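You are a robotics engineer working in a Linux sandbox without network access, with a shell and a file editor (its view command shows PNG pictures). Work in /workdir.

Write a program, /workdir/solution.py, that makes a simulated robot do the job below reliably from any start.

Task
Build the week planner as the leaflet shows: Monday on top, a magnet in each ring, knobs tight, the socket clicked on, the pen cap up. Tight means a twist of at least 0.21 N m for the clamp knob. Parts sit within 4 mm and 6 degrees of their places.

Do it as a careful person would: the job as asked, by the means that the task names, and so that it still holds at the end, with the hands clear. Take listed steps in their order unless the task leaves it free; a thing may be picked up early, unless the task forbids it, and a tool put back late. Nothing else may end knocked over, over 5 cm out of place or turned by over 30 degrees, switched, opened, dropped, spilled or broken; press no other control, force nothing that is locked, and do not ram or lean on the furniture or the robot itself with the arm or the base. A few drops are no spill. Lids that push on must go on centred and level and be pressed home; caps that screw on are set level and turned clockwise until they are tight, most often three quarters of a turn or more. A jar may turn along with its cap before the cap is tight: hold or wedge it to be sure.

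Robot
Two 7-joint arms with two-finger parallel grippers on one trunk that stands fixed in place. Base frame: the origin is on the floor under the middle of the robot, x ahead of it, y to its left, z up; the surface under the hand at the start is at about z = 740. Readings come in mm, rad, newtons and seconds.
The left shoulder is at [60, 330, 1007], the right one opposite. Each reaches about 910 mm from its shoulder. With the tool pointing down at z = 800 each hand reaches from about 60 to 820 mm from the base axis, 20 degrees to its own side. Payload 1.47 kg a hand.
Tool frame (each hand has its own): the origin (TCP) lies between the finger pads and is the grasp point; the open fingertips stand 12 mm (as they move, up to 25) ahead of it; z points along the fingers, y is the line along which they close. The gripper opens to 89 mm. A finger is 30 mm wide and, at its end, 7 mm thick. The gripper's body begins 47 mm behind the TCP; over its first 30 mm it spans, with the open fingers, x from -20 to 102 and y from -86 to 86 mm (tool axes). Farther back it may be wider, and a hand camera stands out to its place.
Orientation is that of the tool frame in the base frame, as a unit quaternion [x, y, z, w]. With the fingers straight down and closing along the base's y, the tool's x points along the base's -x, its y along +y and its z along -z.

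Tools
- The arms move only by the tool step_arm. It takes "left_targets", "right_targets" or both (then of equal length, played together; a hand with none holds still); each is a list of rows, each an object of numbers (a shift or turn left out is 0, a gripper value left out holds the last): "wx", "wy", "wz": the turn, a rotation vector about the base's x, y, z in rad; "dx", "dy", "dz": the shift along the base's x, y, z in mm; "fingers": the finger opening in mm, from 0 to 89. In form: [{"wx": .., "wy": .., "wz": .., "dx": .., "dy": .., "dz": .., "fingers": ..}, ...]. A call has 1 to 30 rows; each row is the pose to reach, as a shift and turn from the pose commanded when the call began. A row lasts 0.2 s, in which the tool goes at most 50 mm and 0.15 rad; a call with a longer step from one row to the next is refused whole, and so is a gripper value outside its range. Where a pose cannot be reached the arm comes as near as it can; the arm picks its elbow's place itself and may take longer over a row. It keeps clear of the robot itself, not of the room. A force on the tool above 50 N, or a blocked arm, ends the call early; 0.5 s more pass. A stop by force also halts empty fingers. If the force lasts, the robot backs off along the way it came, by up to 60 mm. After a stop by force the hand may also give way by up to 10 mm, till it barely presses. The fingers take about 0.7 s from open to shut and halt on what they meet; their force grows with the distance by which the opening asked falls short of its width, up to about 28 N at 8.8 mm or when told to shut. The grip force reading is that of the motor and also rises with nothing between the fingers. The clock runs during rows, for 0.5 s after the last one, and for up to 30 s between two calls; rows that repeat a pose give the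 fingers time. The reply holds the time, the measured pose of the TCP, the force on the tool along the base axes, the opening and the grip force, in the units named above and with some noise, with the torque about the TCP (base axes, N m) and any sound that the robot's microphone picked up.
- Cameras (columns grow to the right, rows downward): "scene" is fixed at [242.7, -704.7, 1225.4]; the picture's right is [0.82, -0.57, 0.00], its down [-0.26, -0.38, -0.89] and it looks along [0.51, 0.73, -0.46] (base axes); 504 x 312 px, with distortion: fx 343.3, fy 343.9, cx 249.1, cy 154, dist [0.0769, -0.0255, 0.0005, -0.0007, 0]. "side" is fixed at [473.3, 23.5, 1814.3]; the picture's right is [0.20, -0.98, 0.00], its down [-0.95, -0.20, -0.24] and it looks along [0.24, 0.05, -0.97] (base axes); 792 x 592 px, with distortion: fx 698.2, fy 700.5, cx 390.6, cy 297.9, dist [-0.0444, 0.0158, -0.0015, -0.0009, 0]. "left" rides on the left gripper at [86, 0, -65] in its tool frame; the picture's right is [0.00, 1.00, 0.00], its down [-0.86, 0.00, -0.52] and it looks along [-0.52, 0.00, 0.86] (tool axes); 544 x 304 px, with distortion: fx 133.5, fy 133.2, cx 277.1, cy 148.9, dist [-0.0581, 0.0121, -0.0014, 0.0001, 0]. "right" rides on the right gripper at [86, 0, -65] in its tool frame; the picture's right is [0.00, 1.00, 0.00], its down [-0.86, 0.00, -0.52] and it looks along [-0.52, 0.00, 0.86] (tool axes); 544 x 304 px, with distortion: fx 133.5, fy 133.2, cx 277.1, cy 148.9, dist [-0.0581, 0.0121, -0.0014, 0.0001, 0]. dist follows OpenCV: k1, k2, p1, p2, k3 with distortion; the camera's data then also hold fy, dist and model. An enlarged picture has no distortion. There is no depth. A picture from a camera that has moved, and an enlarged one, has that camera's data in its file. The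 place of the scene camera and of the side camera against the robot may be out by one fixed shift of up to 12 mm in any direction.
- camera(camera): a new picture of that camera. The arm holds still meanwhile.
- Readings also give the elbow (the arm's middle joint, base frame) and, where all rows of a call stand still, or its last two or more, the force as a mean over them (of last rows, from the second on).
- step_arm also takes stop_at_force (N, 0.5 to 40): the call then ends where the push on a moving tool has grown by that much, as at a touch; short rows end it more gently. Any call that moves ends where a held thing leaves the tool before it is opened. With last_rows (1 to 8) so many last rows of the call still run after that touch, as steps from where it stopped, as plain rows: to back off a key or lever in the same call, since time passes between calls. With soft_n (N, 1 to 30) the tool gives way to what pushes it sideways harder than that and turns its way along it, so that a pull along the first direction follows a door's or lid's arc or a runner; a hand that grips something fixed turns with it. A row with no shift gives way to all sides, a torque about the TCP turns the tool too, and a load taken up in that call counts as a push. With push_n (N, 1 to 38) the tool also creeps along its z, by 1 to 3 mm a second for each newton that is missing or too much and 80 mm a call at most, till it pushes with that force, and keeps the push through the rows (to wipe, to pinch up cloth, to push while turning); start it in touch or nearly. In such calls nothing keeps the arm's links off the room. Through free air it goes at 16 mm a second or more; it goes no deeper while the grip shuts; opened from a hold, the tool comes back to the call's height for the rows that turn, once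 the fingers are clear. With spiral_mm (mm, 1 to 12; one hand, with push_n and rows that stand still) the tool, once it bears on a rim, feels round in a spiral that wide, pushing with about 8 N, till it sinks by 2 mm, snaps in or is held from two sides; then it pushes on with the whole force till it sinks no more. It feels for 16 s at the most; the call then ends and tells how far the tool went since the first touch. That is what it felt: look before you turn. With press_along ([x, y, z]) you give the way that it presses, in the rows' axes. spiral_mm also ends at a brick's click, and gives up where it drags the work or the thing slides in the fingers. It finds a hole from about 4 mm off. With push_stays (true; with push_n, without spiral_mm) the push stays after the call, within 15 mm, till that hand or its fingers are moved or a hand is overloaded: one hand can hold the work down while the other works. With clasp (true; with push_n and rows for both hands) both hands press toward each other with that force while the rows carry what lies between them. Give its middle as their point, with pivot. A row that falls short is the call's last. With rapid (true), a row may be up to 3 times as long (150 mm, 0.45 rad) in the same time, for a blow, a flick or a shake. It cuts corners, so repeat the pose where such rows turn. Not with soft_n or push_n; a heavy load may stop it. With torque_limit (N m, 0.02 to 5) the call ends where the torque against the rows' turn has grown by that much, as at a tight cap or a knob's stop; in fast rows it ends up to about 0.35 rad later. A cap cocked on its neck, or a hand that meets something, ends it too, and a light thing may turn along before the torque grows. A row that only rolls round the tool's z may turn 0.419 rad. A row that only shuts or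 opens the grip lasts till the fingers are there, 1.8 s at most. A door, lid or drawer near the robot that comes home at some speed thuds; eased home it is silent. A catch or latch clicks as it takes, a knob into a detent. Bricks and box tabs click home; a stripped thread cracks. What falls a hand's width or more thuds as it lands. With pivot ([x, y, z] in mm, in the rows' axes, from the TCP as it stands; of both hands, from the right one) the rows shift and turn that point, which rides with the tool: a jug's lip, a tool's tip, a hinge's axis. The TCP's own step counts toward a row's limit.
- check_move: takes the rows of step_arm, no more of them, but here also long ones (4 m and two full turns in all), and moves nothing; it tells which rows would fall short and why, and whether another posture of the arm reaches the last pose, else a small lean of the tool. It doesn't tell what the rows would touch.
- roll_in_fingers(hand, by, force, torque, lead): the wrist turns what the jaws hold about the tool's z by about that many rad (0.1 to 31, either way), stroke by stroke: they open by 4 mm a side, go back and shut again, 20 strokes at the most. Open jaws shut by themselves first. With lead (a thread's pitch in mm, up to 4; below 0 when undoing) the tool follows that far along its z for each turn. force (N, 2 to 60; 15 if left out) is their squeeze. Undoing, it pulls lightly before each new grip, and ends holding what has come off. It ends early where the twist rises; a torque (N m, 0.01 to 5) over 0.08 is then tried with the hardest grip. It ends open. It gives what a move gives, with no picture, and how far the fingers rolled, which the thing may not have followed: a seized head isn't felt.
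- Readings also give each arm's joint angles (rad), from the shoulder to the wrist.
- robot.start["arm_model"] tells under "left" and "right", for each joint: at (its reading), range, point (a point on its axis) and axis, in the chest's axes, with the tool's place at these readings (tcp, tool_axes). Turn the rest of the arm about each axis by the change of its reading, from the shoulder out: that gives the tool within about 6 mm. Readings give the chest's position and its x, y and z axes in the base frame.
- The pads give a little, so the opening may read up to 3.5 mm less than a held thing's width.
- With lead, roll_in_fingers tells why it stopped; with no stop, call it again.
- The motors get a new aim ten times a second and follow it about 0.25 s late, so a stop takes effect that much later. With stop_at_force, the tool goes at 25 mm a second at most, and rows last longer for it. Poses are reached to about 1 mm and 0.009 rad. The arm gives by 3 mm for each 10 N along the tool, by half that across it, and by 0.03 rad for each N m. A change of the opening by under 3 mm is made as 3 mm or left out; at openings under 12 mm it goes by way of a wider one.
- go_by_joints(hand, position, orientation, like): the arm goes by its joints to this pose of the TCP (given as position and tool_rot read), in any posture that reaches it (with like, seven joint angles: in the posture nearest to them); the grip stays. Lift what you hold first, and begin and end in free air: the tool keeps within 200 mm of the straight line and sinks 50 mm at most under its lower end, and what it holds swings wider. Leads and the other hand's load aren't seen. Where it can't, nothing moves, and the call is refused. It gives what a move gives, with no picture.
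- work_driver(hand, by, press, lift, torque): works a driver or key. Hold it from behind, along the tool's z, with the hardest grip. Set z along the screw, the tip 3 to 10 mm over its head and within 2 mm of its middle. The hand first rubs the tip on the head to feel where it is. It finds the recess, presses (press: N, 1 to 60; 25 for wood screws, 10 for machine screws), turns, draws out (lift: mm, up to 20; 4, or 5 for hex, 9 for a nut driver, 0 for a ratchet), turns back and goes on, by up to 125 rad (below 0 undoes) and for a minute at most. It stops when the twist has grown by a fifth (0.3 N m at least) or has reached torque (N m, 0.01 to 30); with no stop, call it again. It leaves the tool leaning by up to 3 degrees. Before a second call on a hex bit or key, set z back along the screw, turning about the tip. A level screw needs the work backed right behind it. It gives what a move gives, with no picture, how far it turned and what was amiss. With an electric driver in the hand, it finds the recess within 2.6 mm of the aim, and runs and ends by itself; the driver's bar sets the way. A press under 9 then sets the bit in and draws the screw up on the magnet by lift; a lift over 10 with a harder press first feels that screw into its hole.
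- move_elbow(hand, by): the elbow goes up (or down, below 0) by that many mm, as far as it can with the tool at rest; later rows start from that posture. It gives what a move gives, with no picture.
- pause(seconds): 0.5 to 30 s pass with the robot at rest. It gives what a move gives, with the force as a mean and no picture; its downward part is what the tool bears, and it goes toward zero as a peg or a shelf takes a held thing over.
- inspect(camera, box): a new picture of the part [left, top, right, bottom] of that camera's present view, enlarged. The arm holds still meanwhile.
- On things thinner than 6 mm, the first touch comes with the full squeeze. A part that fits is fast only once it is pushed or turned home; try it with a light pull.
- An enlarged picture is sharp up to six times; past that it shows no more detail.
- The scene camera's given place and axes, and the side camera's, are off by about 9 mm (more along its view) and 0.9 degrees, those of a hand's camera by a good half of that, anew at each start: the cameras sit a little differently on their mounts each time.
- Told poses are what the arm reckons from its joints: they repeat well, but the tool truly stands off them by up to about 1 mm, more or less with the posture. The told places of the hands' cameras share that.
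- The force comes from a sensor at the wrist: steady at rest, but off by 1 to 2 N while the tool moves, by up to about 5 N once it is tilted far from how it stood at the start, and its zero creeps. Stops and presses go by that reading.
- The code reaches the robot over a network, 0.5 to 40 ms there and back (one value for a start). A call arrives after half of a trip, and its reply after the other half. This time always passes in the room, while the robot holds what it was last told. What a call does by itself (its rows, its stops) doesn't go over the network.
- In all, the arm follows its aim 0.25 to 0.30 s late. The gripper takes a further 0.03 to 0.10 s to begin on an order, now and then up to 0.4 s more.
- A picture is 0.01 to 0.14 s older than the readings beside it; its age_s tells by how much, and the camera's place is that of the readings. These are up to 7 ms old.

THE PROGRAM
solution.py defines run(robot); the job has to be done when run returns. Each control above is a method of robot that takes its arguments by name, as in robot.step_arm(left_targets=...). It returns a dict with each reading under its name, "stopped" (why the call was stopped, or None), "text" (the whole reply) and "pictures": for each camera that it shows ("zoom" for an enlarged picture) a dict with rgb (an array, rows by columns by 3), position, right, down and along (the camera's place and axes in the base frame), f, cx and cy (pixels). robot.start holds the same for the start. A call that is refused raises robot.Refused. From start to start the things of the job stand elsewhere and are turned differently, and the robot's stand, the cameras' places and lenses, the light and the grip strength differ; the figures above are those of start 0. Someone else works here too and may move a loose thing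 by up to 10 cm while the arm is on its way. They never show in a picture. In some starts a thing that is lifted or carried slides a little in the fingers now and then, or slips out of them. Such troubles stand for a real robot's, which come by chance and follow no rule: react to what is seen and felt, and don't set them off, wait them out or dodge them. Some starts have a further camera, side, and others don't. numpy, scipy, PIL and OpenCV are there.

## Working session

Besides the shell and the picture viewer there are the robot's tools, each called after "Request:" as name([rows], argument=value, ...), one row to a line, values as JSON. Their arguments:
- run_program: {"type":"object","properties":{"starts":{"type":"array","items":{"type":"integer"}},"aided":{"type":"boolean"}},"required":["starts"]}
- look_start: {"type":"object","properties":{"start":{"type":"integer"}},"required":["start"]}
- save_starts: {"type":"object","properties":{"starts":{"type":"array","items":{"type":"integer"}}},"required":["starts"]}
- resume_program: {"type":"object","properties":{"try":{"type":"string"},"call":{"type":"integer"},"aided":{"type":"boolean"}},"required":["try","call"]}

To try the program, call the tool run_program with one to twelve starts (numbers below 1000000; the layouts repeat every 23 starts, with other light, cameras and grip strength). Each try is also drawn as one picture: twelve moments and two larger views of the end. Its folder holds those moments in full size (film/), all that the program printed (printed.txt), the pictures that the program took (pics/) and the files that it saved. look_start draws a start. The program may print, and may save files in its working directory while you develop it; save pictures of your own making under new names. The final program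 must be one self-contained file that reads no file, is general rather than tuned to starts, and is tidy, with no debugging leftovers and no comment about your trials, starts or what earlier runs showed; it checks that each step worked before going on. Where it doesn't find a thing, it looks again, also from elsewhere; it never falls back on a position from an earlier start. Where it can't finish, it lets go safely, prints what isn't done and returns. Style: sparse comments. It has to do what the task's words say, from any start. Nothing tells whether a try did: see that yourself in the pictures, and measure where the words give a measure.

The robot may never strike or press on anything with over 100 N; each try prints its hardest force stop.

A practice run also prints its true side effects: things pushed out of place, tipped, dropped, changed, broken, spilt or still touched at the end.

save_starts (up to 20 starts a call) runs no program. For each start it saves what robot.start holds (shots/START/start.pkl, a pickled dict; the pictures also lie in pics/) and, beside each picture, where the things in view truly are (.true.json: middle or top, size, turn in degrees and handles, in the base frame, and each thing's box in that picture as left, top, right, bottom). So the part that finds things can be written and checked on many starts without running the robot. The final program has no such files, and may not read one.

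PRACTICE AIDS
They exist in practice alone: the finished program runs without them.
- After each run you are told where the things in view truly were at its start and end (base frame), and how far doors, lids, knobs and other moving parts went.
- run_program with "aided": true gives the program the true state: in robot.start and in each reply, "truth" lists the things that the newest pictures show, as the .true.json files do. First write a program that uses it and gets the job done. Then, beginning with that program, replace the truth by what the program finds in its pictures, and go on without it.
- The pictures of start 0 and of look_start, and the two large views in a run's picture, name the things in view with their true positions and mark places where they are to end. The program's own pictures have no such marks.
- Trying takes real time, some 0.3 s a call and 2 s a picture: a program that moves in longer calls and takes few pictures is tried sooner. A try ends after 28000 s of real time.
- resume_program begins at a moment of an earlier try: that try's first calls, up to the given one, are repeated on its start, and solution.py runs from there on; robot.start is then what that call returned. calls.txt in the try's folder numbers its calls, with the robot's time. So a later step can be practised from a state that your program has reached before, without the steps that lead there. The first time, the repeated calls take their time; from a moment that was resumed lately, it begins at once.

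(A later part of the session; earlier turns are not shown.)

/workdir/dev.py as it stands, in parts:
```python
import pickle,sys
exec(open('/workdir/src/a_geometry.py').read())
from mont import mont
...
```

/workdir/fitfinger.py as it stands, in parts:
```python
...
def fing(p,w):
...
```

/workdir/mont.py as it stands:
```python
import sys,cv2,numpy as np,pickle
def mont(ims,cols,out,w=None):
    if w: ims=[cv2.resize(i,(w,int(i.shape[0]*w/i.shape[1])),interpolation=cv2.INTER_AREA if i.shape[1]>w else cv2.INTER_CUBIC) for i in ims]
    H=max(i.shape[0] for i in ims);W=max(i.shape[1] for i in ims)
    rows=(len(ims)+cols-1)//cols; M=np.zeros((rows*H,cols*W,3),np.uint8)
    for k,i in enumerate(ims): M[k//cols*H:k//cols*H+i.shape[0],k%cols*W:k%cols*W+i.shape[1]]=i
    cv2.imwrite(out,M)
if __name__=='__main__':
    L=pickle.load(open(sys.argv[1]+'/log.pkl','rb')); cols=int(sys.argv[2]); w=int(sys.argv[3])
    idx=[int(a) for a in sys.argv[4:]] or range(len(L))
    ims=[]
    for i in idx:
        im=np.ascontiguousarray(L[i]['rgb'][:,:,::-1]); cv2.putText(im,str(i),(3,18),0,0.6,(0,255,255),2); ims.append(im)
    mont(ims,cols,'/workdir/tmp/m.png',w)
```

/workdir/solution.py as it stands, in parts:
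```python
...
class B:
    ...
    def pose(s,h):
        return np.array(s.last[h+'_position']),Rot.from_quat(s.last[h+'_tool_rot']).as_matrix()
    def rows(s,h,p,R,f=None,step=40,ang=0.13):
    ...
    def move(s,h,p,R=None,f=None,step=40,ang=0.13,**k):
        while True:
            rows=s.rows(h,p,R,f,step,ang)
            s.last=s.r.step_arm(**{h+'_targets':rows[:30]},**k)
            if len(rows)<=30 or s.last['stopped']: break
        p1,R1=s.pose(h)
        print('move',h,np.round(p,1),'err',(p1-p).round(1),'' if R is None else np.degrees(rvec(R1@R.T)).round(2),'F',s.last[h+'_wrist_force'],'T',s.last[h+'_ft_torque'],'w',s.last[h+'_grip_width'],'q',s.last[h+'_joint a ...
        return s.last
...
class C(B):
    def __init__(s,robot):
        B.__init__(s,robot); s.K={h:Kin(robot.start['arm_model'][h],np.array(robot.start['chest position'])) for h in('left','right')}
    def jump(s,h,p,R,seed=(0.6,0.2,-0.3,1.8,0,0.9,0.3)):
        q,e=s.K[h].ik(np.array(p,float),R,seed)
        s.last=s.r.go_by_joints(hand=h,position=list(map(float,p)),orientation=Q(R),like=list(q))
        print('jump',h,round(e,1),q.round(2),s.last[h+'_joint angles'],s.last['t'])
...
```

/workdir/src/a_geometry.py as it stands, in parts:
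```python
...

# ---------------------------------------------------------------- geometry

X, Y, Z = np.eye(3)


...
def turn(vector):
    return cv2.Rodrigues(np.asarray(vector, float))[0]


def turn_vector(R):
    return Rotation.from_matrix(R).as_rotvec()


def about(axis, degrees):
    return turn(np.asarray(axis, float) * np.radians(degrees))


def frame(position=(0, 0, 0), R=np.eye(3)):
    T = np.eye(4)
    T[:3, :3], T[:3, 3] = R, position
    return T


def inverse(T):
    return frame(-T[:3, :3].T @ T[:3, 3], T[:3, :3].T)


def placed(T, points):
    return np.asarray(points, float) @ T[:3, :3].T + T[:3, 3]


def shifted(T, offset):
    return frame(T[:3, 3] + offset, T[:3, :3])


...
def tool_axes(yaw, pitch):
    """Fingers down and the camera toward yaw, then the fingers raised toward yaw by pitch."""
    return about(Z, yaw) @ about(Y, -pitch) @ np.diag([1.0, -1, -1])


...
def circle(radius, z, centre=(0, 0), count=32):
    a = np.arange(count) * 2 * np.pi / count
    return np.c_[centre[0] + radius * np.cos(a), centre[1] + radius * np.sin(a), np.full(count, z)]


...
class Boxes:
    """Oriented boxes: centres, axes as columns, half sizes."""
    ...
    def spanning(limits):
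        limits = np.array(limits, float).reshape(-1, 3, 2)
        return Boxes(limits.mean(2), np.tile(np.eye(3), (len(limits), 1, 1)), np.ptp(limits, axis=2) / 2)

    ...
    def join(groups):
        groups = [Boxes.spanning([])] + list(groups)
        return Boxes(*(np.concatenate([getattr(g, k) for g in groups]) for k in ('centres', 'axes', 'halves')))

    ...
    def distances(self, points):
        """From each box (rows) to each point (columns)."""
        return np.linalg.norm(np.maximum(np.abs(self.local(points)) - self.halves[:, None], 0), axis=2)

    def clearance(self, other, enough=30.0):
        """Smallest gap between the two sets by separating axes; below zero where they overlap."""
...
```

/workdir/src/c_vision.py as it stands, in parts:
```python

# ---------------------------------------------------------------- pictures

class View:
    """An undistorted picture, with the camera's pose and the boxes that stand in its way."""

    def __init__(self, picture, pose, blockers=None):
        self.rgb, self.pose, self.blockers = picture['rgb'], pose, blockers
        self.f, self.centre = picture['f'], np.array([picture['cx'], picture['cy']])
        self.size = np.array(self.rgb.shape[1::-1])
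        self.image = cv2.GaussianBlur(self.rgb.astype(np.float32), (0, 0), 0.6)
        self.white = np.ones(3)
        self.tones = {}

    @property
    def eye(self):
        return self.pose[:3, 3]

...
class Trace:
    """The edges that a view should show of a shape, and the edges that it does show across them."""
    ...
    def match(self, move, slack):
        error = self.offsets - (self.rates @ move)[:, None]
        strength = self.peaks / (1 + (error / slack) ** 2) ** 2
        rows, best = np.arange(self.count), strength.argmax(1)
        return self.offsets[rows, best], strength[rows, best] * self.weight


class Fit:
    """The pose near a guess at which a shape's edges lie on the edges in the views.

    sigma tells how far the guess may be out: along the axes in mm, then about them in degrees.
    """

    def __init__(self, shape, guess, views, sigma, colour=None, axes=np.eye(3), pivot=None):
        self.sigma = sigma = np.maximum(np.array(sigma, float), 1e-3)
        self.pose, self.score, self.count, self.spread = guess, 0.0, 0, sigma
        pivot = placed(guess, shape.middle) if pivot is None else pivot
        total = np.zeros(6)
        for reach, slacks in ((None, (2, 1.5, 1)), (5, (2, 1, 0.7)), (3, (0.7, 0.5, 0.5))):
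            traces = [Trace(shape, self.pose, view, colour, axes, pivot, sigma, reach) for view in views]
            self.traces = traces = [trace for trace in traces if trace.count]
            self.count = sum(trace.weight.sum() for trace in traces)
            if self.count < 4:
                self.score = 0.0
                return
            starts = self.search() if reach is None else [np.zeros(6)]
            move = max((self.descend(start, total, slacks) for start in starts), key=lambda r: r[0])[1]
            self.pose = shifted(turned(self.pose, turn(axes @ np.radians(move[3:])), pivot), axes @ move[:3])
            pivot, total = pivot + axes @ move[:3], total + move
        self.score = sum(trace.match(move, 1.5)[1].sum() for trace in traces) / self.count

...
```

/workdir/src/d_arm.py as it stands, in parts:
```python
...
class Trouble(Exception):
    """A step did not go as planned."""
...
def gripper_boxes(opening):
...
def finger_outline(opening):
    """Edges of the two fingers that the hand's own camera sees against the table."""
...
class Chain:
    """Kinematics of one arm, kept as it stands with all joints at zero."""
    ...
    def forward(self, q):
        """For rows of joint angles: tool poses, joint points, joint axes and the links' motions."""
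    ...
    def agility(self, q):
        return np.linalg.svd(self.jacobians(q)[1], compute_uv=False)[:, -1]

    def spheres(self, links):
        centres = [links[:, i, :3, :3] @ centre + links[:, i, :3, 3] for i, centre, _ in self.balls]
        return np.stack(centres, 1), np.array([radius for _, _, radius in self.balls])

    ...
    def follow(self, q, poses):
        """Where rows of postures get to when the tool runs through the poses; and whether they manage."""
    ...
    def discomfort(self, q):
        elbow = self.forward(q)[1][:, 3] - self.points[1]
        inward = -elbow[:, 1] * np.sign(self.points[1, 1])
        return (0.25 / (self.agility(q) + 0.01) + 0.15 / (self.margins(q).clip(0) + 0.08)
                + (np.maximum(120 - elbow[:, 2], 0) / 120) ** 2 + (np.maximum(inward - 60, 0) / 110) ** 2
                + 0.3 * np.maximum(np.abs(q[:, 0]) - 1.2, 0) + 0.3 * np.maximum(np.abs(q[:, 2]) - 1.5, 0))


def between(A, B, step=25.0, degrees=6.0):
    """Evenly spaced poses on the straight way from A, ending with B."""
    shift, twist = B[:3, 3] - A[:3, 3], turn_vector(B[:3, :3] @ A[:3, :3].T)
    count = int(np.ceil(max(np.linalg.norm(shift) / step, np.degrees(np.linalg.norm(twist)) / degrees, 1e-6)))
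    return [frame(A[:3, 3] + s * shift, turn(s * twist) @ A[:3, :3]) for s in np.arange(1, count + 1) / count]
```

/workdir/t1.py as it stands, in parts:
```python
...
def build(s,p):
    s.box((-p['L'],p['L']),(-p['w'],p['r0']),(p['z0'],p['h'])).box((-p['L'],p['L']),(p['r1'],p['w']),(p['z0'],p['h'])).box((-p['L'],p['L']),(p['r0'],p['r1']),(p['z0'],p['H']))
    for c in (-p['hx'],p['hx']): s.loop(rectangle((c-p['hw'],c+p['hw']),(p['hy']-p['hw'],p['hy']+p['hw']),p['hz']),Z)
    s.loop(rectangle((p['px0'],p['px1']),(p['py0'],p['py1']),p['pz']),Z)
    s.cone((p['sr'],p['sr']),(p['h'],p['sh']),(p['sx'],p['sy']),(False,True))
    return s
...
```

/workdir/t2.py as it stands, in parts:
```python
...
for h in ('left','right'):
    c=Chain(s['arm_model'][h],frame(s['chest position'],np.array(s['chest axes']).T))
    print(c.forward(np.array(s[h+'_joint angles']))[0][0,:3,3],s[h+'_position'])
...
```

```bash
cd /workdir && cat > src/e_motion.py <<'EOF'


class Part:
    """A thing with a shape, lying loose or riding on a hand or on another part."""

    def __init__(self, name, shape, colour=None, pose=None):
        self.name, self.shape, self.colour = name, shape, colour
        self.carrier, self.offset = None, pose

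    @property
    def pose(self):
        return self.offset if self.carrier is None else self.carrier.pose @ self.offset

    @property
    def centre(self):
        return placed(self.pose, self.shape.middle)

    def put(self, T, carrier=None):
        self.carrier, self.offset = carrier, T if carrier is None else inverse(carrier.pose) @ T

    def rides(self, carrier):
        return self.carrier is carrier or isinstance(self.carrier, Part) and self.carrier.rides(carrier)


class Room:
    """The robot's latest readings and everything known to stand around it."""

    def __init__(self, robot):
        self.robot, self.readings = robot, dict(robot.start)
        self.parts = []
        self.fixtures = [Boxes.spanning([[(470, 1500), (-900, 900), (TABLE - 60, TABLE)],
                                         [(-120, 130), (-210, 210), (300, 1150)]])]
        self.arms = self.left, self.right = Arm(self, 'left'), Arm(self, 'right')

    def call(self, control, **arguments):
        try:
            reply = getattr(self.robot, control)(**arguments)
        except self.robot.Refused as refusal:
            raise Trouble(f'{control} was refused: {refusal}')
        self.readings.update(reply)
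        return reply

    def boxes(self, skip=()):
        return Boxes.join(part.shape.boxes.at(part.pose) for part in self.parts
                          if part.pose is not None and part not in skip)


class Arm:
    def __init__(self, room, hand):
        start = room.robot.start
        self.room, self.hand, self.side = room, hand, 1 if hand == 'left' else -1
        self.chain = Chain(start['arm_model'][hand], frame(start['chest position'], np.transpose(start['chest axes'])))
        self.lens = lens = start['pictures'][hand]
        axes = Rotation.from_matrix(np.c_[lens['right'], lens['down'], lens['along']]).as_matrix()
        self.mount = inverse(self.pose) @ frame(lens['position'], axes)
        self.white = np.ones(3)

    def reading(self, name):
        return np.array(self.room.readings[f'{self.hand}_{name}'], float)

    @property
    def pose(self):
        return frame(self.reading('position'), Rotation.from_quat(self.reading('tool_rot')).as_matrix())

    @property
    def joints(self):
        return self.reading('joint angles')

    @property
    def width(self):
        return float(np.clip(self.reading('grip_width'), 0, 89))

    @property
    def other(self):
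        return self.room.right if self is self.room.left else self.room.left

    @property
    def load(self):
        return [part for part in self.room.parts if part.rides(self)]

    def hand_boxes(self, opening=None):
        """The gripper and what it holds, in the tool frame."""
        held = [part.shape.boxes.at(inverse(self.pose) @ part.pose) for part in self.load]
        return Boxes.join([gripper_boxes(self.width if opening is None else opening)] + held)

    def body(self):
        centres, radii = self.chain.spheres(self.chain.forward(self.joints)[3])
        links = Boxes(centres[0], np.tile(np.eye(3), (len(radii), 1, 1)), np.outer(radii, [0.9] * 3))
        return Boxes.join([links, gripper_boxes(self.width).at(self.pose)])

    def obstacles(self, skip=()):
        return Boxes.join(self.room.fixtures + [self.room.boxes(self.load + list(skip)), self.other.body()])

    def link_room(self, q, obstacles):
        centres, radii = self.chain.spheres(self.chain.forward(q)[3])
        return (obstacles.distances(centres.reshape(-1, 3)).min(0).reshape(len(centres), -1) - radii)[:, 1:].min(1)

    def postures(self, poses, obstacles):
        """Postures at the first pose from which the tool can run on through the others, best first."""
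        q = self.chain.postures(poses[0])
        if not len(q):
            return q, np.zeros(0)
        cost = self.chain.discomfort(q) + 0.25 * np.linalg.norm((q - self.joints) * JOINT_WEIGHTS, axis=1)
        order = np.argsort(cost)[::1 + len(q) // 40]
        q, cost = q[order], cost[order]
        way = [T for A, B in zip(poses, poses[1:]) for T in between(A, B)]
        trail, good = self.chain.follow(q, poses[:1] + way)
        flat = trail.reshape(-1, 7)
        good &= self.link_room(flat, obstacles).reshape(len(q), -1).min(1) > 8
        if way:
            good &= self.chain.agility(flat).reshape(len(q), -1).min(1) > 0.045
        cost = cost + self.chain.discomfort(flat).reshape(len(q), -1).max(1)
        order = [i for i in np.argsort(cost) if good[i]]
        return q[order], cost[order]

    def route(self, goal):
        """Postures to pass, by straight lines in joint space, that keep the arm clear on its way to the goal."""
        obstacles, hand, start = self.obstacles(), self.hand_boxes(), self.joints
        ends = self.chain.forward([start, goal])[0]
        slack = [min(hand.at(T).clearance(obstacles), MARGIN) - 4 for T in ends]
        ceiling = max(ends[:, 2, 3].max() + 80, TABLE + 380)
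        edge = min(ends[:, 0, 3].min() - 30, 500 if self.load else 330)

        def free(a, b):
            q = np.linspace(a, b, 2 + int(np.sum(np.abs(b - a) * JOINT_WEIGHTS) / 0.035))
            poses = self.chain.forward(q)[0]
            at = poses[:, :3, 3]
            if at[:, 2].max() > ceiling or at[:, 0].min() < edge or self.link_room(q, obstacles).min() < 5:
                return False
            need = np.min([s + 0.2 * np.linalg.norm(at - T[:3, 3], axis=1) for s, T in zip(slack, ends)], 0)
            return all(hand.at(poses[i]).clearance(obstacles) >= min(need[i], MARGIN)
                       for i in np.argsort(np.arange(len(q)) % 7))

        if free(start, goal):
            return [goal]
        random = np.random.default_rng(int(self.room.readings['t'] * 10))
        trees = [[[start]], [[goal]]]
        for attempt in range(500):
            mine, theirs = trees[attempt % 2], trees[1 - attempt % 2]
            aim = start + (goal - start) * random.uniform(size=7) + random.normal(size=7) * (0.15 + attempt / 600)
            if attempt < 24:
                raised = shifted(ends[attempt % 2], random.normal(size=3) * 30 + Z * (40 + 12 * attempt))
                aim = self.chain.follow(mine[0], between(ends[attempt % 2], raised, 60))[0][0, -1]
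            aim = np.clip(aim, *self.chain.limits.T)
            branch = min(mine, key=lambda path: np.linalg.norm((path[-1] - aim) * JOINT_WEIGHTS))
            if not free(branch[-1], aim):
                continue
            mine.append(branch + [aim])
            for other in sorted(theirs, key=lambda path: np.linalg.norm((path[-1] - aim) * JOINT_WEIGHTS))[:3]:
                if free(aim, other[-1]):
                    path = (mine[-1] + other[::-1])[::-1 if attempt % 2 else 1]
                    stops = [0]
                    while stops[-1] < len(path) - 1:
                        stops.append(next(j for j in range(len(path) - 1, stops[-1], -1)
                                          if j == stops[-1] + 1 or free(path[stops[-1]], path[j])))
                    return [path[i] for i in stops[1:]]
        return None

    def travel(self, T, then=()):
        """Goes to T through free air, in a posture fit for the straight moves that follow."""
        goals = self.postures([T, *then], self.obstacles())[0]
        for goal in goals[:1 + len(goals) * 2 // 3:1 + len(goals) // 4]:
            stops = self.route(goal)
            if stops:
                hops = [q for a, b in zip([self.joints] + stops, stops)
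                        for q in np.linspace(a, b, 2 + int(np.max(np.abs(b - a) * JOINT_WEIGHTS) / 0.8))[1:]]
                for q, pose in zip(hops, [*self.chain.forward(hops)[0][:-1], T]):
                    reply = self.room.call('go_by_joints', hand=self.hand, position=pose[:3, 3].tolist(), like=q.tolist(),
                                           orientation=Rotation.from_matrix(pose[:3, :3]).as_quat().tolist())
                    if reply['stopped']:
                        raise Trouble(f'the {self.hand} arm was stopped on its way')
                return
        raise Trouble(f'the {self.hand} arm has no way to {T[:3, 3].round()}')

    def rows(self, poses, opening=None, **options):
        origin, rows = self.pose, []
        for T in poses:
            values = np.r_[T[:3, 3] - origin[:3, 3], turn_vector(T[:3, :3] @ origin[:3, :3].T)]
            rows.append(dict(zip(('dx', 'dy', 'dz', 'wx', 'wy', 'wz'), values.tolist())))
            if opening is not None:
                rows[-1]['fingers'] = float(opening)
        return self.room.call('step_arm', **{f'{self.hand}_targets': rows}, **options)['stopped']

    def line(self, T, step=25.0, **options):
        """Moves straight to T; tells why it stopped short, if it did."""
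        while True:
            poses = between(self.pose, T, step)
            stopped = self.rows(poses[:30], **options)
            if stopped or len(poses) <= 30:
                return stopped

    def grip(self, opening):
        self.rows([self.pose] * 2, opening)

    def picture(self, points=None, least=91):
        """An enlarged picture of the region round the points; without points, of the whole view."""
        camera, lens = self.pose @ self.mount, self.lens
        size = np.array(lens['rgb'].shape[1::-1], float)
        low, high = np.zeros(2), size
        if points is not None:
            local = placed(inverse(camera), points)
            flat = local[:, :2] / np.maximum(local[:, 2:], 10)
            r2 = np.minimum(np.sum(flat ** 2, 1, keepdims=True), 5)
            pixels = flat * (1 + lens['dist'][0] * r2 + lens['dist'][1] * r2 ** 2) * lens['f'] + [lens['cx'], lens['cy']]
            low, high = np.clip(pixels.min(0), 0, size), np.clip(pixels.max(0), 0, size)
            span = size * np.clip(np.max((high - low + 8) / size), least / size[0], 1)
            low = np.clip((low + high - span) / 2, 0, size - span)
            high = low + span
        picture = self.room.call('inspect', camera=self.hand, box=np.r_[low, high].tolist())['pictures']['zoom']
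        return View(picture, camera, self.white)

    def calibrate(self):
        """Finds how the camera really sits from pictures of the hand's own fingers over bare table."""
        shots = []
        for opening in (22, 55, 89):
            self.grip(opening)
            corners = [(x, y, 10) for x in (-35, 22) for y in (-64, 64)]
            shots.append((finger_outline(self.width), self.picture(placed(self.pose, corners))))
        for sigma in ((4, 4, 7, 0.6, 0.6, 0.6), (1, 1, 1.5, 0.4, 0.4, 0.4)):
            for _, view in shots:
                view.pose = self.mount
            fit = Fit(shots, np.eye(4), sigma, axes=self.mount[:3, :3], pivot=self.mount[:3, 3])
            self.mount = inverse(fit.pose) @ self.mount
        return fit.score

    def facing(self, target, distance, R, lean=0.0):
        """The tool pose with these axes at which the camera has the target that far ahead."""
        sight = R @ about(Y, lean) @ self.mount[:3, 2]
        return frame(target - distance * sight - R @ self.mount[:3, 3], R)
EOF
python3 - <<'EOF'
import re
p='/workdir/src/c_vision.py'; s=open(p).read()
s=s.replace('''    """An undistorted picture, with the camera's pose and the boxes that stand in its way."""

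    def __init__(self, picture, pose, blockers=None):
        self.rgb, self.pose, self.blockers = picture['rgb'], pose, blockers''','''    """An undistorted picture, with the camera's pose and the boxes that stand in its way."""

    def __init__(self, picture, pose, white):
        self.rgb, self.pose, self.white, self.blockers = picture['rgb'], pose, white, None''')
s=s.replace("        self.white = np.ones(3)\n","")
s=s.replace('''    sigma tells how far the guess may be out: along the axes in mm, then about them in degrees.
    """

    def __init__(self, shape, guess, views, sigma, colour=None, axes=np.eye(3), pivot=None):''','''    shots pairs the shape with each view. sigma tells how far the guess may be out: along the axes in mm,
    then about them in degrees.
    """

    def __init__(self, shots, guess, sigma, colour=None, axes=np.eye(3), pivot=None):''')
s=s.replace("pivot = placed(guess, shape.middle) if","pivot = placed(guess, shots[0][0].middle) if")
s=s.replace("reach) for view in views]","reach) for shape, view in shots]")
open(p,'w').write(s)
p='/workdir/src/a_geometry.py'; s=open(p).read()
s=s.replace('''# ---------------------------------------------------------------- geometry

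X, Y, Z = np.eye(3)
''','''TABLE = 740.0
MARGIN = 22.0
JOINT_WEIGHTS = np.array([1, 1, 0.8, 0.8, 0.55, 0.6, 0.35])

# ---------------------------------------------------------------- geometry

X, Y, Z = np.eye(3)
''')
open(p,'w').write(s)
EOF
cat > build.sh <<'EOF'
#!/bin/bash
# usage: build.sh [extra dev files...]
cd /workdir
cat src/*.py "$@" > solution.py
python3 -c "import ast;ast.parse(open('solution.py').read())" && wc -l solution.py
EOF
chmod +x build.sh
cat > lib.py <<'EOF'
import glob,pickle,sys,time
exec(''.join(open(f).read() for f in sorted(glob.glob('/workdir/src/*.py'))))
from mont import mont
np.set_printoptions(suppress=True,linewidth=200,precision=2)
def overlay(view,fit=None,s=2,items=(),gamma=0.8):
    im=cv2.resize(np.clip((view.rgb[:,:,::-1]/255.)**gamma*255,0,255).astype(np.uint8),None,fx=s,fy=s,interpolation=cv2.INTER_CUBIC)
    for sh,T in items:
        tr=Trace(sh,T,view,None,np.eye(3),T[:3,3],np.ones(6),3)
        if tr.count:
            w=tr.match(np.zeros(6),1.5)[1]/tr.weight
            for u,k in zip(tr.pixels,w): cv2.circle(im,tuple(((u+0.5)*s*16-8).astype(int)),14,(0,255,0) if k>0.4 else (0,0,255),-1,cv2.LINE_AA,4)
    return im
def se3(x): return frame(x[:3],turn(np.radians(x[3:6])))
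def xyz(T): return np.r_[T[:3,3],np.degrees(turn_vector(T[:3,:3]))]
EOF
cat > t3.py <<'EOF'
from lib import *
import dev
class U(pickle.Unpickler):
    def find_class(s,m,n):
        return getattr(dev,n) if n=='V' else super().find_class(m,n)
fp,sets=U(open('tmp/fing.pkl','rb')).load()
ims=[]
for S in sets:
    mount=S['cam']; shots=[(finger_outline(v.p['w']),View(v.p,mount,np.ones(3))) for v in S['fv']]
    t=time.time()
    for sigma in ((4, 4, 7, 0.6, 0.6, 0.6), (1, 1, 1.5, 0.4, 0.4, 0.4)):
        for _,v in shots: v.pose=mount
        fit=Fit(shots,np.eye(4),sigma,axes=mount[:3,:3],pivot=mount[:3,3]); mount=inverse(fit.pose)@mount
        print(S['run'],S['h'],S['df'],xyz(inverse(S['cam'])@mount)-S['df'],round(fit.score,2),round(fit.count),fit.spread,round(time.time()-t,2))
EOF
python3 t3.py
```

```text
008_start0 right [ 0.02 -3.    6.44 -0.29 -0.17  0.45] [ 0.08  0.45 -0.13  0.31 -0.05  0.02] 0.94 426 [0.17 0.27 0.12 0.15 0.07 0.04] 0.04
008_start0 right [ 0.02 -3.    6.44 -0.29 -0.17  0.45] [ 0.1   0.44 -0.12  0.3  -0.05  0.02] 0.94 426 [0.16 0.24 0.12 0.14 0.07 0.04] 0.06
008_start0 left [0.31 0.97 5.37 0.01 0.67 0.11] [ 0.06  0.47 -0.13  0.33 -0.04 -0.01] 0.89 426 [0.19 0.29 0.13 0.16 0.08 0.04] 0.03
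008_start0 left [0.31 0.97 5.37 0.01 0.67 0.11] [ 0.02  0.53 -0.16  0.37 -0.02 -0.02] 0.89 426 [0.17 0.25 0.12 0.15 0.08 0.04] 0.05
008_start5 right [ 1.57  0.65 -6.11 -0.1   0.35 -0.1 ] [-0.08  0.57 -0.04  0.33  0.02 -0.  ] 0.93 414 [0.22 0.32 0.15 0.19 0.1  0.05] 0.03
008_start5 right [ 1.57  0.65 -6.11 -0.1   0.35 -0.1 ] [-0.11  0.62 -0.06  0.36  0.03 -0.01] 0.93 414 [0.22 0.31 0.13 0.17 0.09 0.05] 0.05
008_start5 left [ 2.18  0.33  7.81  0.04  0.03 -0.37] [ 0.03  0.43 -0.11  0.31 -0.02 -0.02] 0.91 427 [0.2  0.28 0.13 0.16 0.09 0.04] 0.03
008_start5 left [ 2.18  0.33  7.81  0.04  0.03 -0.37] [ 0.03  0.47 -0.13  0.33 -0.02 -0.02] 0.91 427 [0.18 0.24 0.12 0.15 0.08 0.04] 0.05
008_start3 right [-2.06  0.56 11.6   0.14 -0.32  0.05] [-0.4   0.3   0.11  0.19  0.17 -0.06] 0.84 427 [0.19 0.26 0.13 0.15 0.08 0.04] 0.03
008_start3 right [-2.06  0.56 11.6   0.14 -0.32  0.05] [-0.4   0.34  0.09  0.22  0.17 -0.05] 0.84 427 [0.17 0.22 0.12 0.14 0.08 0.04] 0.05
008_start3 left [ -2.44  -0.85 -13.69   0.03   0.2   -0.05] [-0.01  0.56 -0.14  0.31  0.    0.  ] 0.92 413 [0.2  0.34 0.16 0.19 0.09 0.04] 0.03
008_start3 left [ -2.44  -0.85 -13.69   0.03   0.2   -0.05] [-0.03  0.64 -0.17  0.35  0.01 -0.  ] 0.92 413 [0.21 0.34 0.15 0.17 0.09 0.04] 0.05
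```

```bash
cd /workdir && mkdir -p probes && cat > probes/log.py <<'EOF'


import pickle, os, time
LOG = []
_out = open('dev.txt', 'w')
np.set_printoptions(suppress=True, linewidth=200, precision=2)
def say(*a):
    print(*a, file=_out); _out.flush()
def xyz(T): return np.r_[T[:3,3],np.degrees(turn_vector(T[:3,:3]))]
_picture = Arm.picture
def picture(self, points=None, least=91):
    v = _picture(self, points, least)
    LOG.append(dict(rgb=v.rgb, f=v.f, cx=v.centre[0], cy=v.centre[1], pose=v.pose, tool=self.pose, hand=self.hand, w=self.width, tag=TAG[0], mount=self.mount))
    return v
Arm.picture = picture
TAG = ['']
def save(): pickle.dump(LOG, open('log.pkl', 'wb'))
def cube(c, r): return np.array(c) + r * np.array(list(itertools.product((-1, 1), repeat=3)))
EOF
cat > probes/p10.py <<'EOF'
def run(robot):
    try: main(robot)
    finally: save()
def main(robot):
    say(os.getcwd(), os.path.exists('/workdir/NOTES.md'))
    room = Room(robot); L, R = room.arms
    room.fixtures.append(Boxes.spanning([[(900,1200),(-300,250),(740,1100)],[(490,950),(-450,520),(740,795)]]))
    truth = robot.start['truth']; pickle.dump(truth, open('truth.pkl','wb'))
    for a in room.arms:
        t0=time.time(); a.travel(frame([600, a.side*300, 980], tool_axes(0, 30))); say('travel', time.time()-t0, room.readings['t'], a.joints)
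        TAG[0]='finger'; m=a.mount; say(a.hand, a.calibrate(), xyz(inverse(m)@a.mount))
        TAG[0]='survey'; a.picture()
    def shoot(a, tag, c, r, dist, yaw, pitch):
        T = a.facing(np.array(c,float), dist, tool_axes(yaw, pitch), 12)
        try: t0=time.time(); a.travel(T)
        except Trouble as e: say(tag, e); return
        say(tag, T[:3,3], gap(T,a.pose), a.joints, round(time.time()-t0,1), room.readings['t'])
        TAG[0]=tag; a.picture(cube(c, r))
    def of(name): return [t for t in truth if t['name']==name]
    p = of('grooved post')[0]; say(p); c=np.array(p['centre'],float)
    say(truth)
    for yaw,pitch,d in ((0,30,190),(90,50,190),(90,75,220),(0,-10,190)):
        shoot(R,'stud',c+[90,0,0],22,d,yaw,pitch)
    for yaw,pitch,d in ((0,30,190),(0,70,200),(70,65,200)):
        shoot(R,'foot',c-[100,0,0],20,d,yaw,pitch)
    shoot(R,'post',c,70,240,80,50); shoot(R,'post',c,70,240,0,30)
    c=np.array(of('head rail')[0]['centre'],float)
    shoot(R,'railend',c-[115,0,0],22,180,0,30); shoot(R,'rail',c,90,240,90,60); shoot(R,'rail',c,90,240,90,30)
    for tag,c in (('knob',(548,-352,747)),('socket',(735,-338,764))):
        for yaw,pitch,d in ((0,30,190),(0,70,200),(60,75,200)): shoot(R,tag,c,34,d,yaw,pitch)
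    c=of('mini eraser')[0]['centre']
    for yaw,pitch,d in ((0,45,200),(0,80,200),(40,75,200)): shoot(R,'eraser',c,36,d,yaw,pitch)
    R.travel(frame([600,-350,980],tool_axes(0,30)))
    c=of('pin magnet')[0]['centre']
    for yaw,pitch,d in ((0,30,180),(-40,65,190),(-90,75,210)): shoot(L,'magnet',c,16,d,yaw,pitch)
    c=of('planner pen')[0]['centre']
    for yaw,pitch,d in ((0,40,190),(0,70,190),(-50,60,190)): shoot(L,'pen',c,50,d,yaw,pitch)
    for yaw,pitch,d in ((0,30,220),(0,65,240),(-60,55,240)): shoot(L,'rack',(680,355,750),90,d,yaw,pitch)
    for s in of('day strip'): shoot(L,'strip',s['centre'],70,210,0,60)
    # small moves
    L.travel(frame([620,350,900],tool_axes(0,0)))
    for d in (0.3,0.3,0.5,0.5,1,1,-1,-0.5,2,-2,5,-5):
        for ax in (X,Z):
            A=L.pose; L.line(shifted(A,ax*d)); say('small',ax*d,L.pose[:3,3]-A[:3,3],gap(A,L.pose)[1].round(2))
    A=L.pose; room.call('pause',seconds=1); say('pause',L.pose[:3,3]-A[:3,3], room.readings['text'])
EOF
./build.sh probes/log.py probes/p10.py
```

```text
778 solution.py
```

Request:
run_program(starts=[0], aided=true)

```text
start 0: the program ran to its end; ended at 192 s after 163 calls; force stops 0; side effects: none; picture: runs/010_start0/film.png
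truly, at the start (base frame, mm): planner base middle [698.0, 77.0, 760.0], turned -81.0 degrees; grooved post middle [729.0, -130.0, 751.0], turned -76.0 degrees; grooved post middle [659.0, -221.0, 751.0], turned -94.0 degrees; head rail middle [656.0, -276.0, 750.0], turned -3.0 degrees; day strip middle [716.0, 355.0, 759.0], turned -90.0 degrees; pin magnet middle [548.0, 205.0, 751.0], turned -91.0 degrees; day strip middle [537.0, 368.0, 755.0], turned -92.0 degrees; pin magnet middle [584.0, 122.0, 751.0], turned -78.0 degrees; day strip middle [758.0, 366.0, 759.0], turned -84.0 degrees; pin magnet middle [530.0, 45.0, 751.0], turned -82.0 degrees; day strip middle [609.0, 347.0, 759.0], turned -74.0 degrees; pin magnet middle [587.0, 61.0, 751.0], turned -53.0 degrees; day strip middle [665.0, 370.0, 759.0], turned -90.0 degrees; pin magnet middle [557.0, -29.0, 751.0], turned -122.0 degrees; planner pen middle [825.0, 320.0, 751.0], turned -180.0 degrees; mini eraser middle [911.0, -341.0, 753.0], turned -33.0 degrees
truly, at the end (base frame, mm): planner base middle [698.0, 77.0, 760.0], turned -81.0 degrees; grooved post middle [729.0, -130.0, 751.0], turned -76.0 degrees; grooved post middle [659.0, -221.0, 751.0], turned -94.0 degrees; head rail middle [656.0, -276.0, 750.0], turned -3.0 degrees; day strip middle [716.0, 355.0, 759.0], turned -90.0 degrees; pin magnet middle [548.0, 205.0, 751.0], turned -91.0 degrees; day strip middle [537.0, 368.0, 755.0], turned -92.0 degrees; pin magnet middle [584.0, 122.0, 751.0], turned -78.0 degrees; day strip middle [758.0, 366.0, 759.0], turned -84.0 degrees; pin magnet middle [530.0, 45.0, 751.0], turned -82.0 degrees; day strip middle [609.0, 347.0, 759.0], turned -74.0 degrees; pin magnet middle [587.0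, 61.0, 751.0], turned -53.0 degrees; day strip middle [665.0, 370.0, 759.0], turned -90.0 degrees; pin magnet middle [557.0, -29.0, 751.0], turned -122.0 degrees; planner pen middle [825.0, 320.0, 751.0], turned -180.0 degrees; mini eraser middle [911.0, -341.0, 753.0], turned -33.0 degrees
```

```bash
cd /workdir && cut -c1-220 runs/010_start0/dev.txt | grep -v "^\[{"; head -20 runs/010_start0/calls.txt | cut -c1-200
```

```text
/workdir/runs/010_start0 True
travel 2.5490975379943848 5.2 [ 1.71 -0.94 -1.35  2.17 -1.34  1.03  0.9 ]
left 0.8802721876980381 [0.14 1.24 4.99 0.19 0.73 0.12]
travel 4.303710699081421 16.8 [-1.43  0.97  1.8   2.18 -1.36  1.05  0.91]
right 0.8434673603663154 [ 0.22 -2.58  5.95  0.02 -0.2   0.51]
{'name': 'grooved post', 'centre': [729.0, -130.0, 751.0], 'size': [22.0, 22.0, 221.0], 'yaw': -76.0, 'tilt': 90, 'foot_top_z': [740.0, 762.0]}
stud [ 738.69 -131.18  844.55] (np.float64(0.5817307641369901), np.float64(0.48257318490558027)) [-0.45  1.02  1.07  1.56 -1.46  0.86  1.11] 1.6 23.4
stud the right arm has no way to [ 820. -237.  811.]
stud the right arm has no way to [ 820. -278.  777.]
stud the right arm has no way to [ 818. -131.  874.]
foot [ 548.69 -131.18  844.55] (np.float64(0.7099582305945582), np.float64(0.37863968710656554)) [-0.91  0.93  1.48  2.28 -1.7   1.    1.52] 0.8 25.0
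foot [ 499.59 -131.21  777.35] (np.float64(0.5045813525859386), np.float64(0.04974655909922278)) [-0.41  0.72  0.96  2.62 -2.61  1.44  2.6 ] 3.0 30.6
foot [ 586.83 -249.4   788.53] (np.float64(0.8004098339328054), np.float64(0.34473471411196155)) [-1.24  1.14  1.12  2.17  0.45  0.41 -2.09] 5.4 40.2
post [ 707.22 -261.35  854.34] (np.float64(0.6114066569800627), np.float64(0.2687752722391533)) [-0.83  1.05  1.    1.52  0.08  0.86 -1.62] 0.8 41.7
post [ 639.23 -131.36  893.65] (np.float64(0.2320567538012261), np.float64(0.24731435386750375)) [-0.7   0.74  1.25  1.96 -1.39  0.82  1.25] 2.5 46.4
railend [ 462.58 -277.14  833.73] (np.float64(0.4761778085727949), np.float64(0.38004295966246965)) [-1.64  1.19  1.68  2.72 -1.84  1.06  1.28] 2.5 50.4
rail [ 657.36 -425.06  828.65] (np.float64(0.7354653099577502), np.float64(0.09641911124590759)) [-0.73  1.08  0.45  1.12  0.53  1.51 -2.15] 4.5 58.0
rail [ 657.36 -365.77  892.65] (np.float64(0.4866086395470392), np.float64(0.16206693073312878)) [-0.61  0.64  0.5   1.5   0.24  1.17 -1.86] 0.7 59.2
knob [ 467.69 -353.18  840.55] (np.float64(0.5958130439379866), np.float64(0.20675242073169545)) [-1.35  0.91  1.68  2.6   1.42 -0.94 -1.64] 3.3 65.2
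knob go_by_joints was refused: it found no way there; nothing moved
knob [ 483.44 -466.25  761.97] (np.float64(0.6869640066776013), np.float64(0.308363608417313)) [-1.68  1.07  0.89  2.12  0.54  0.91 -2.41] 3.6 76.3
socket [ 654.69 -339.18  857.55] (np.float64(0.3325888062099861), np.float64(0.017827353329363756)) [-1.26  1.19  1.48  2.06 -1.7   0.97  0.93] 3.9 83.5
socket [ 605.59 -339.21  790.35] (np.float64(0.4977870577195079), np.float64(0.12284593040620417)) [-0.68  1.08  0.68  2.41 -0.05 -1.34 -0.64] 2.8 88.5
socket [ 670.44 -452.25  778.97] (np.float64(0.08542884625599016), np.float64(0.25213156054718155)) [-0.86  1.04  0.41  1.51  1.08  1.17 -2.4 ] 4.0 94.9
eraser go_by_joints was refused: it found no way there; nothing moved
eraser the right arm has no way to [ 779. -342.  756.]
eraser [ 811.26 -426.28  767.97] (np.float64(3.8568771844333933), np.float64(0.5073222707468499)) [-0.29  1.14 -0.1   1.23  1.83  1.07 -2.34] 0.9 97.6
magnet [471.36 206.41 833.51] (np.float64(1.1306417173560956), np.float64(0.17211998578268667)) [ 1.8  -1.13 -1.48  2.64 -1.83  1.13  1.48] 0.8 106.7
magnet [459.11 281.58 781.56] (np.float64(0.7067689277207745), np.float64(0.17591389065271415)) [ 1.45 -1.19 -1.91  2.53  2.41  0.1   2.29] 4.9 116.0
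magnet the left arm has no way to [550. 342. 772.]
pen [731.59 321.53 828.28] (np.float64(0.8485645905916062), np.float64(0.2094947528905233)) [-0.89  0.95  1.01  1.81 -1.79  0.49  1.19] 5.3 125.9
pen the left arm has no way to [705. 322. 771.]
pen [752.76 408.47 791.67] (np.float64(1.3191132609144631), np.float64(0.1705733643151333)) [-0.9   1.09  0.81  1.54  0.67  0.55 -1.96] 3.1 131.9
rack [595.64 356.87 871.76] (np.float64(0.8222359225006123), np.float64(0.2568232182494505)) [-1.48  1.2   1.59  2.27 -1.69  1.    0.92] 3.5 138.3
rack go_by_joints was refused: it found no way there; nothing moved
rack [611.97 477.03 840.85] (np.float64(0.5010445450996075), np.float64(0.1507724057124346)) [-1.43  0.95  1.06  1.88  0.24  0.76 -1.82] 2.3 144.5
strip [588.64 356.76 814.73] (np.float64(0.5906641341966036), np.float64(0.4137355468110539)) [-0.79  0.81  0.78  2.56  0.12 -1.09 -0.61] 2.8 149.1
strip [409.64 369.76 810.73] (np.float64(0.528733053497513), np.float64(0.15072012326460046)) [-0.8  -0.22  0.69  3.02  2.9   0.79 -2.91] 3.7 155.9
strip [630.64 367.76 814.73] (np.float64(0.3976813196128967), np.float64(0.15247424694265213)) [-0.79  0.85  0.78  2.42  0.13 -0.98 -0.65] 3.9 162.6
strip [481.64 348.76 814.73] (np.float64(0.8761320078918989), np.float64(0.2562438599844413)) [-0.6   0.66  0.49  2.88 -0.02 -1.35 -0.35] 1.4 165.0
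strip [537.64 371.76 814.73] (np.float64(0.15723995796090895), np.float64(0.15247424694265213)) [-0.62  0.64  0.47  2.72 -0.07 -1.17 -0.33] 1.2 167.1
small [0.3 0.  0. ] [0.1 0.2 0.1] 0.16
small [0.  0.  0.3] [ 0.   0.  -0.1] 0.0
small [0.3 0.  0. ] [0.  0.  0.1] 0.0
small [0.  0.  0.3] [0. 0. 0.] 0.0
small [0.5 0.  0. ] [ 0.9 -0.3  0.5] 0.0
small [0.  0.  0.5] [-0.2  0.2  0.6] 0.0
small [0.5 0.  0. ] [ 0.   0.1 -0.1] 0.0
small [0.  0.  0.5] [ 0.  -0.1  0. ] 0.0
small [1. 0. 0.] [1.6 0.2 0.2] 0.11
small [0. 0. 1.] [ 0.  -0.1  1.1] 0.11
small [1. 0. 0.] [ 1.3 -0.6  0. ] 0.0
small [0. 0. 1.] [-0.1  0.   1.2] 0.0
small [-1. -0. -0.] [-1.   0.7  0.1] 0.0
small [-0. -0. -1.] [ 0.1  0.  -1.5] 0.0
small [-0.5 -0.  -0. ] [0.1 0.  0.2] 0.0
small [-0.  -0.  -0.5] [0. 0. 0.] 0.0
small [2. 0. 0.] [1.5 0.2 0.1] 0.0
small [0. 0. 2.] [-0.4  0.   2.2] 0.0
small [-2. -0. -0.] [-1.5 -0.4 -0.1] 0.11
small [-0. -0. -2.] [ 0.   0.1 -2.4] 0.16
small [5. 0. 0.] [4.3 0.  0.3] 0.11
small [0. 0. 5.] [-0.4  0.   4.8] 0.11
small [-5. -0. -0.] [-4.   0.   0.2] 0.11
small [-0. -0. -5.] [-0.3  0.1 -5.5] 0.16
pause [-0.1  0.   0.2] t: 191.9
left_position: [622.0, 350.1, 902.1]
left_tool_rot: [1.0, -0.001, 0.0, 0.0]
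left_wrist_force: [0.3, 0.0, 0.1]
left_mean force: [0.28, -0.11, 0.02]
left_ft_torque: [0.01, 0.03, -0.01]
left_grip_width: 88.7
left_gripper_force: 0.0
left_joint angles: [-0.213, 0.374, 0.204, 1.752, -0.087, 1.025, 0.023]
left_elbow: [212.9, 352.0, 1261.2]
right_position: [600.3, -349.8, 979.9]
right_tool_rot: [0.966, 0.002, 0.258, -0.001]
right_wrist_force: [-0.5, -0.1, -0.3]
right_mean force: [-0.25, -0.14, -0.24]
right_ft_torque: [0.0, -0.1, -0.01]
right_grip_width: 88.7
right_gripper_force: 0.1
right_joint angles: [-1.576, 0.848, 1.765, 2.189, -1.23, 0.888, 0.754]
right_elbow: [109.9, -543.0, 1209.0]
chest position: [-0.1, 0.1, 1007.0]
chest axes: [[1.0, 0.0, 0.0], [0.0, 1.0, 0.0], [0.0, 0.0, 1.0]]
1 2.6 s go_by_joints
2 5.2 s go_by_joints
3 6.6 s step_arm
4 6.6 s inspect
5 8.1 s step_arm
6 8.1 s inspect
7 9.5 s step_arm
8 9.5 s inspect
9 9.6 s inspect
10 10.7 s go_by_joints
11 12.7 s go_by_joints
12 14.7 s go_by_joints
13 16.8 s go_by_joints
14 18.2 s step_arm
15 18.2 s inspect
16 19.3 s step_arm
17 19.3 s inspect
18 20.7 s step_arm
19 20.7 s inspect
20 20.8 s inspect
```

```bash
cd /workdir && python3 - <<'EOF'
import pickle
L=pickle.load(open('runs/010_start0/log.pkl','rb'))
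print([(i,p['tag'],round(p['f'])) for i,p in enumerate(L)])
EOF
python3 mont.py runs/010_start0 3 544 8 9 10 11 12 13 14 15 16 17 18 19 20 21 22
```

```text
[(0, 'finger', 384), (1, 'finger', 384), (2, 'finger', 384), (3, 'survey', 127), (4, 'finger', 384), (5, 'finger', 384), (6, 'finger', 384), (7, 'survey', 127), (8, 'stud', 786), (9, 'foot', 786), (10, 'foot', 786), (11, 'foot', 759), (12, 'post', 291), (13, 'post', 323), (14, 'railend', 786), (15, 'rail', 246), (16, 'rail', 224), (17, 'knob', 584), (18, 'knob', 476), (19, 'socket', 583), (20, 'socket', 531), (21, 'socket', 476), (22, 'eraser', 446), (23, 'magnet', 786), (24, 'magnet', 787), (25, 'pen', 364), (26, 'pen', 291), (27, 'rack', 196), (28, 'rack', 207), (29, 'strip', 276), (30, 'strip', 276), (31, 'strip', 277), (32, 'strip', 275), (33, 'strip', 276)]
```

View /workdir/tmp/m.png

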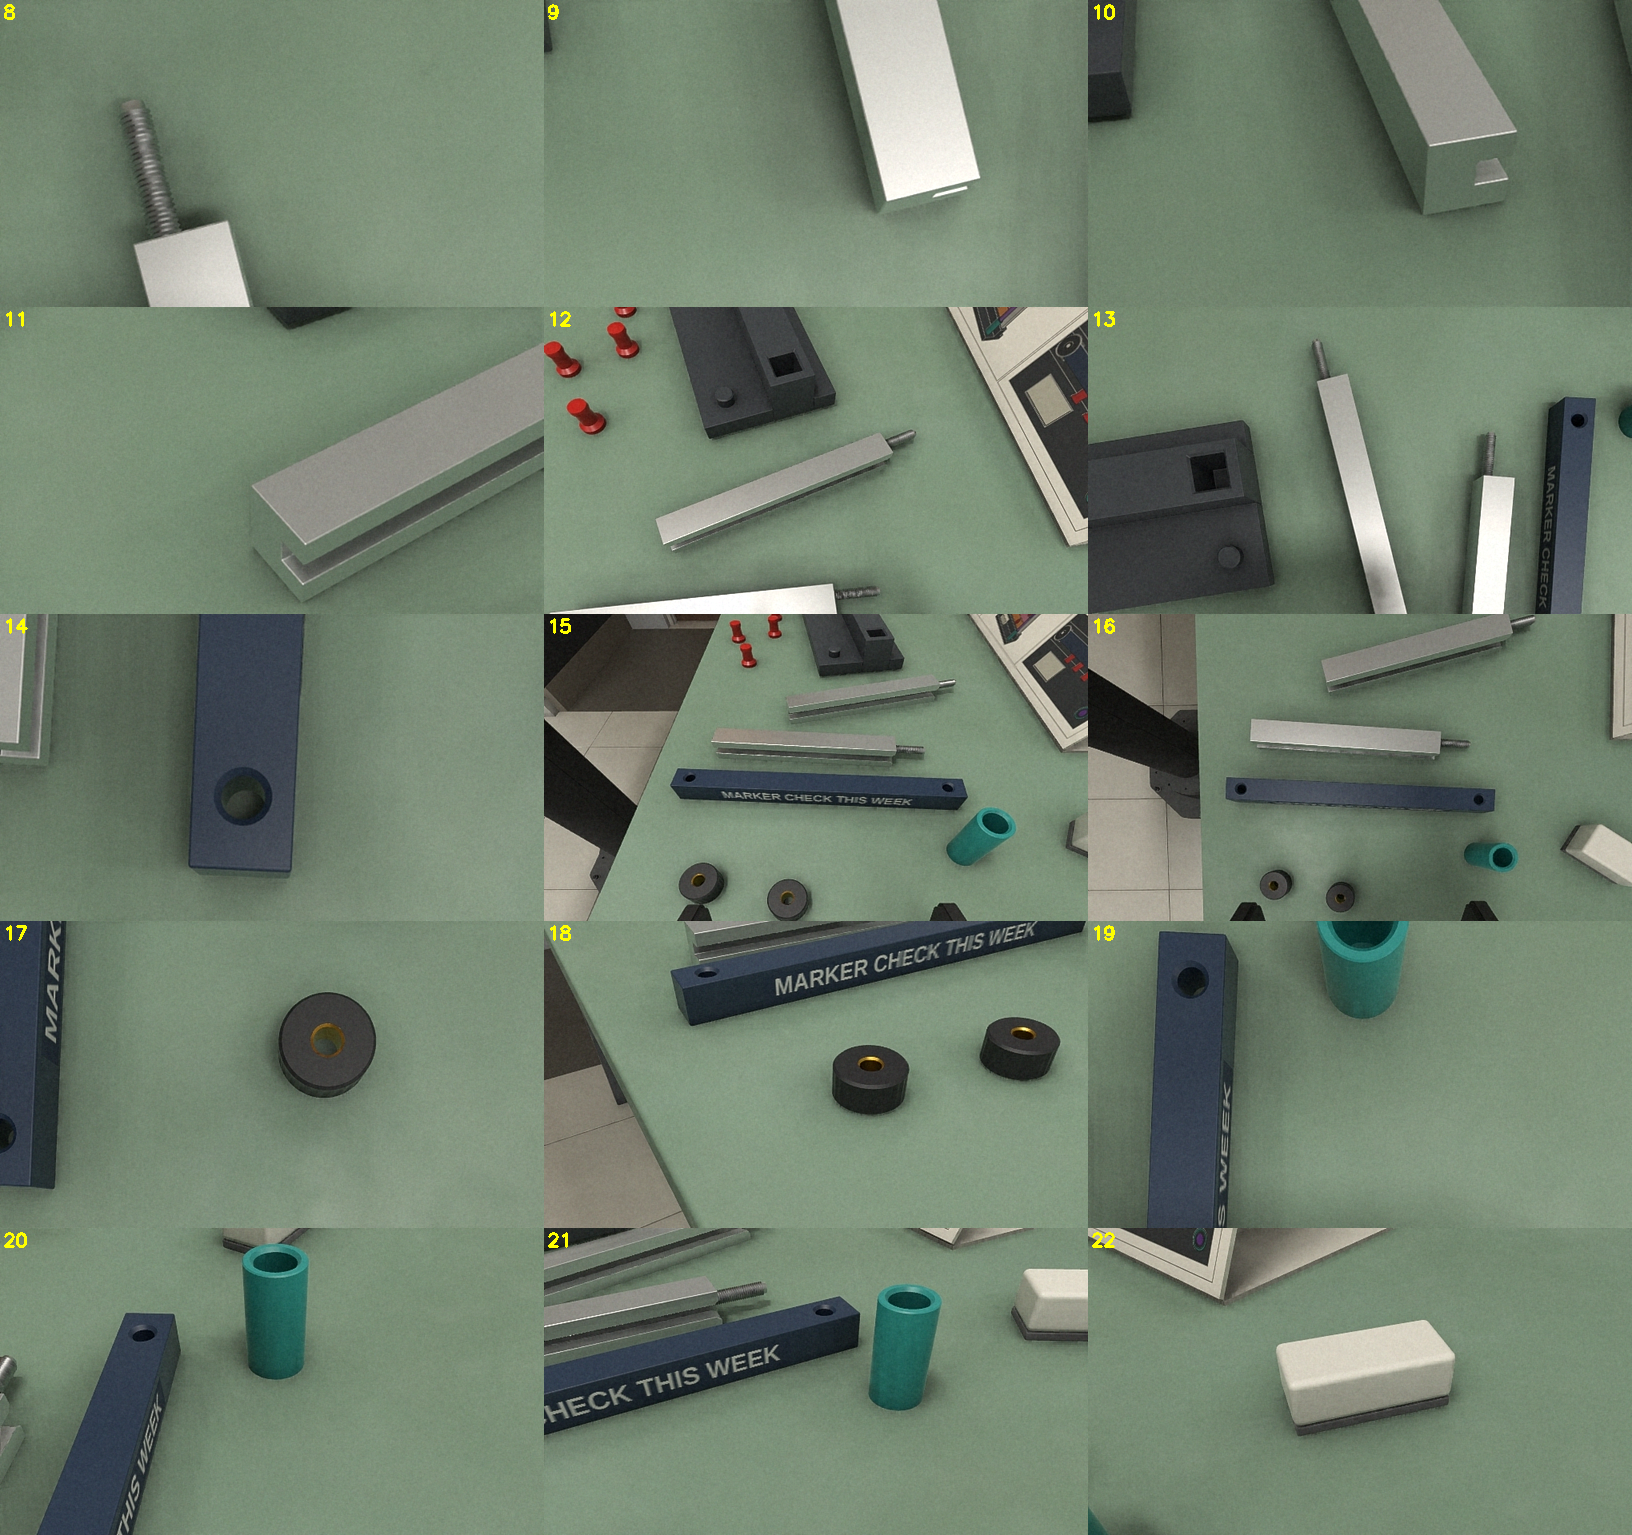

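```bash
cd /workdir && python3 mont.py runs/010_start0 3 544 23 24 25 26 27 28 29 30 31 32 33 0 3 7 6
```

```text
(no output)
```

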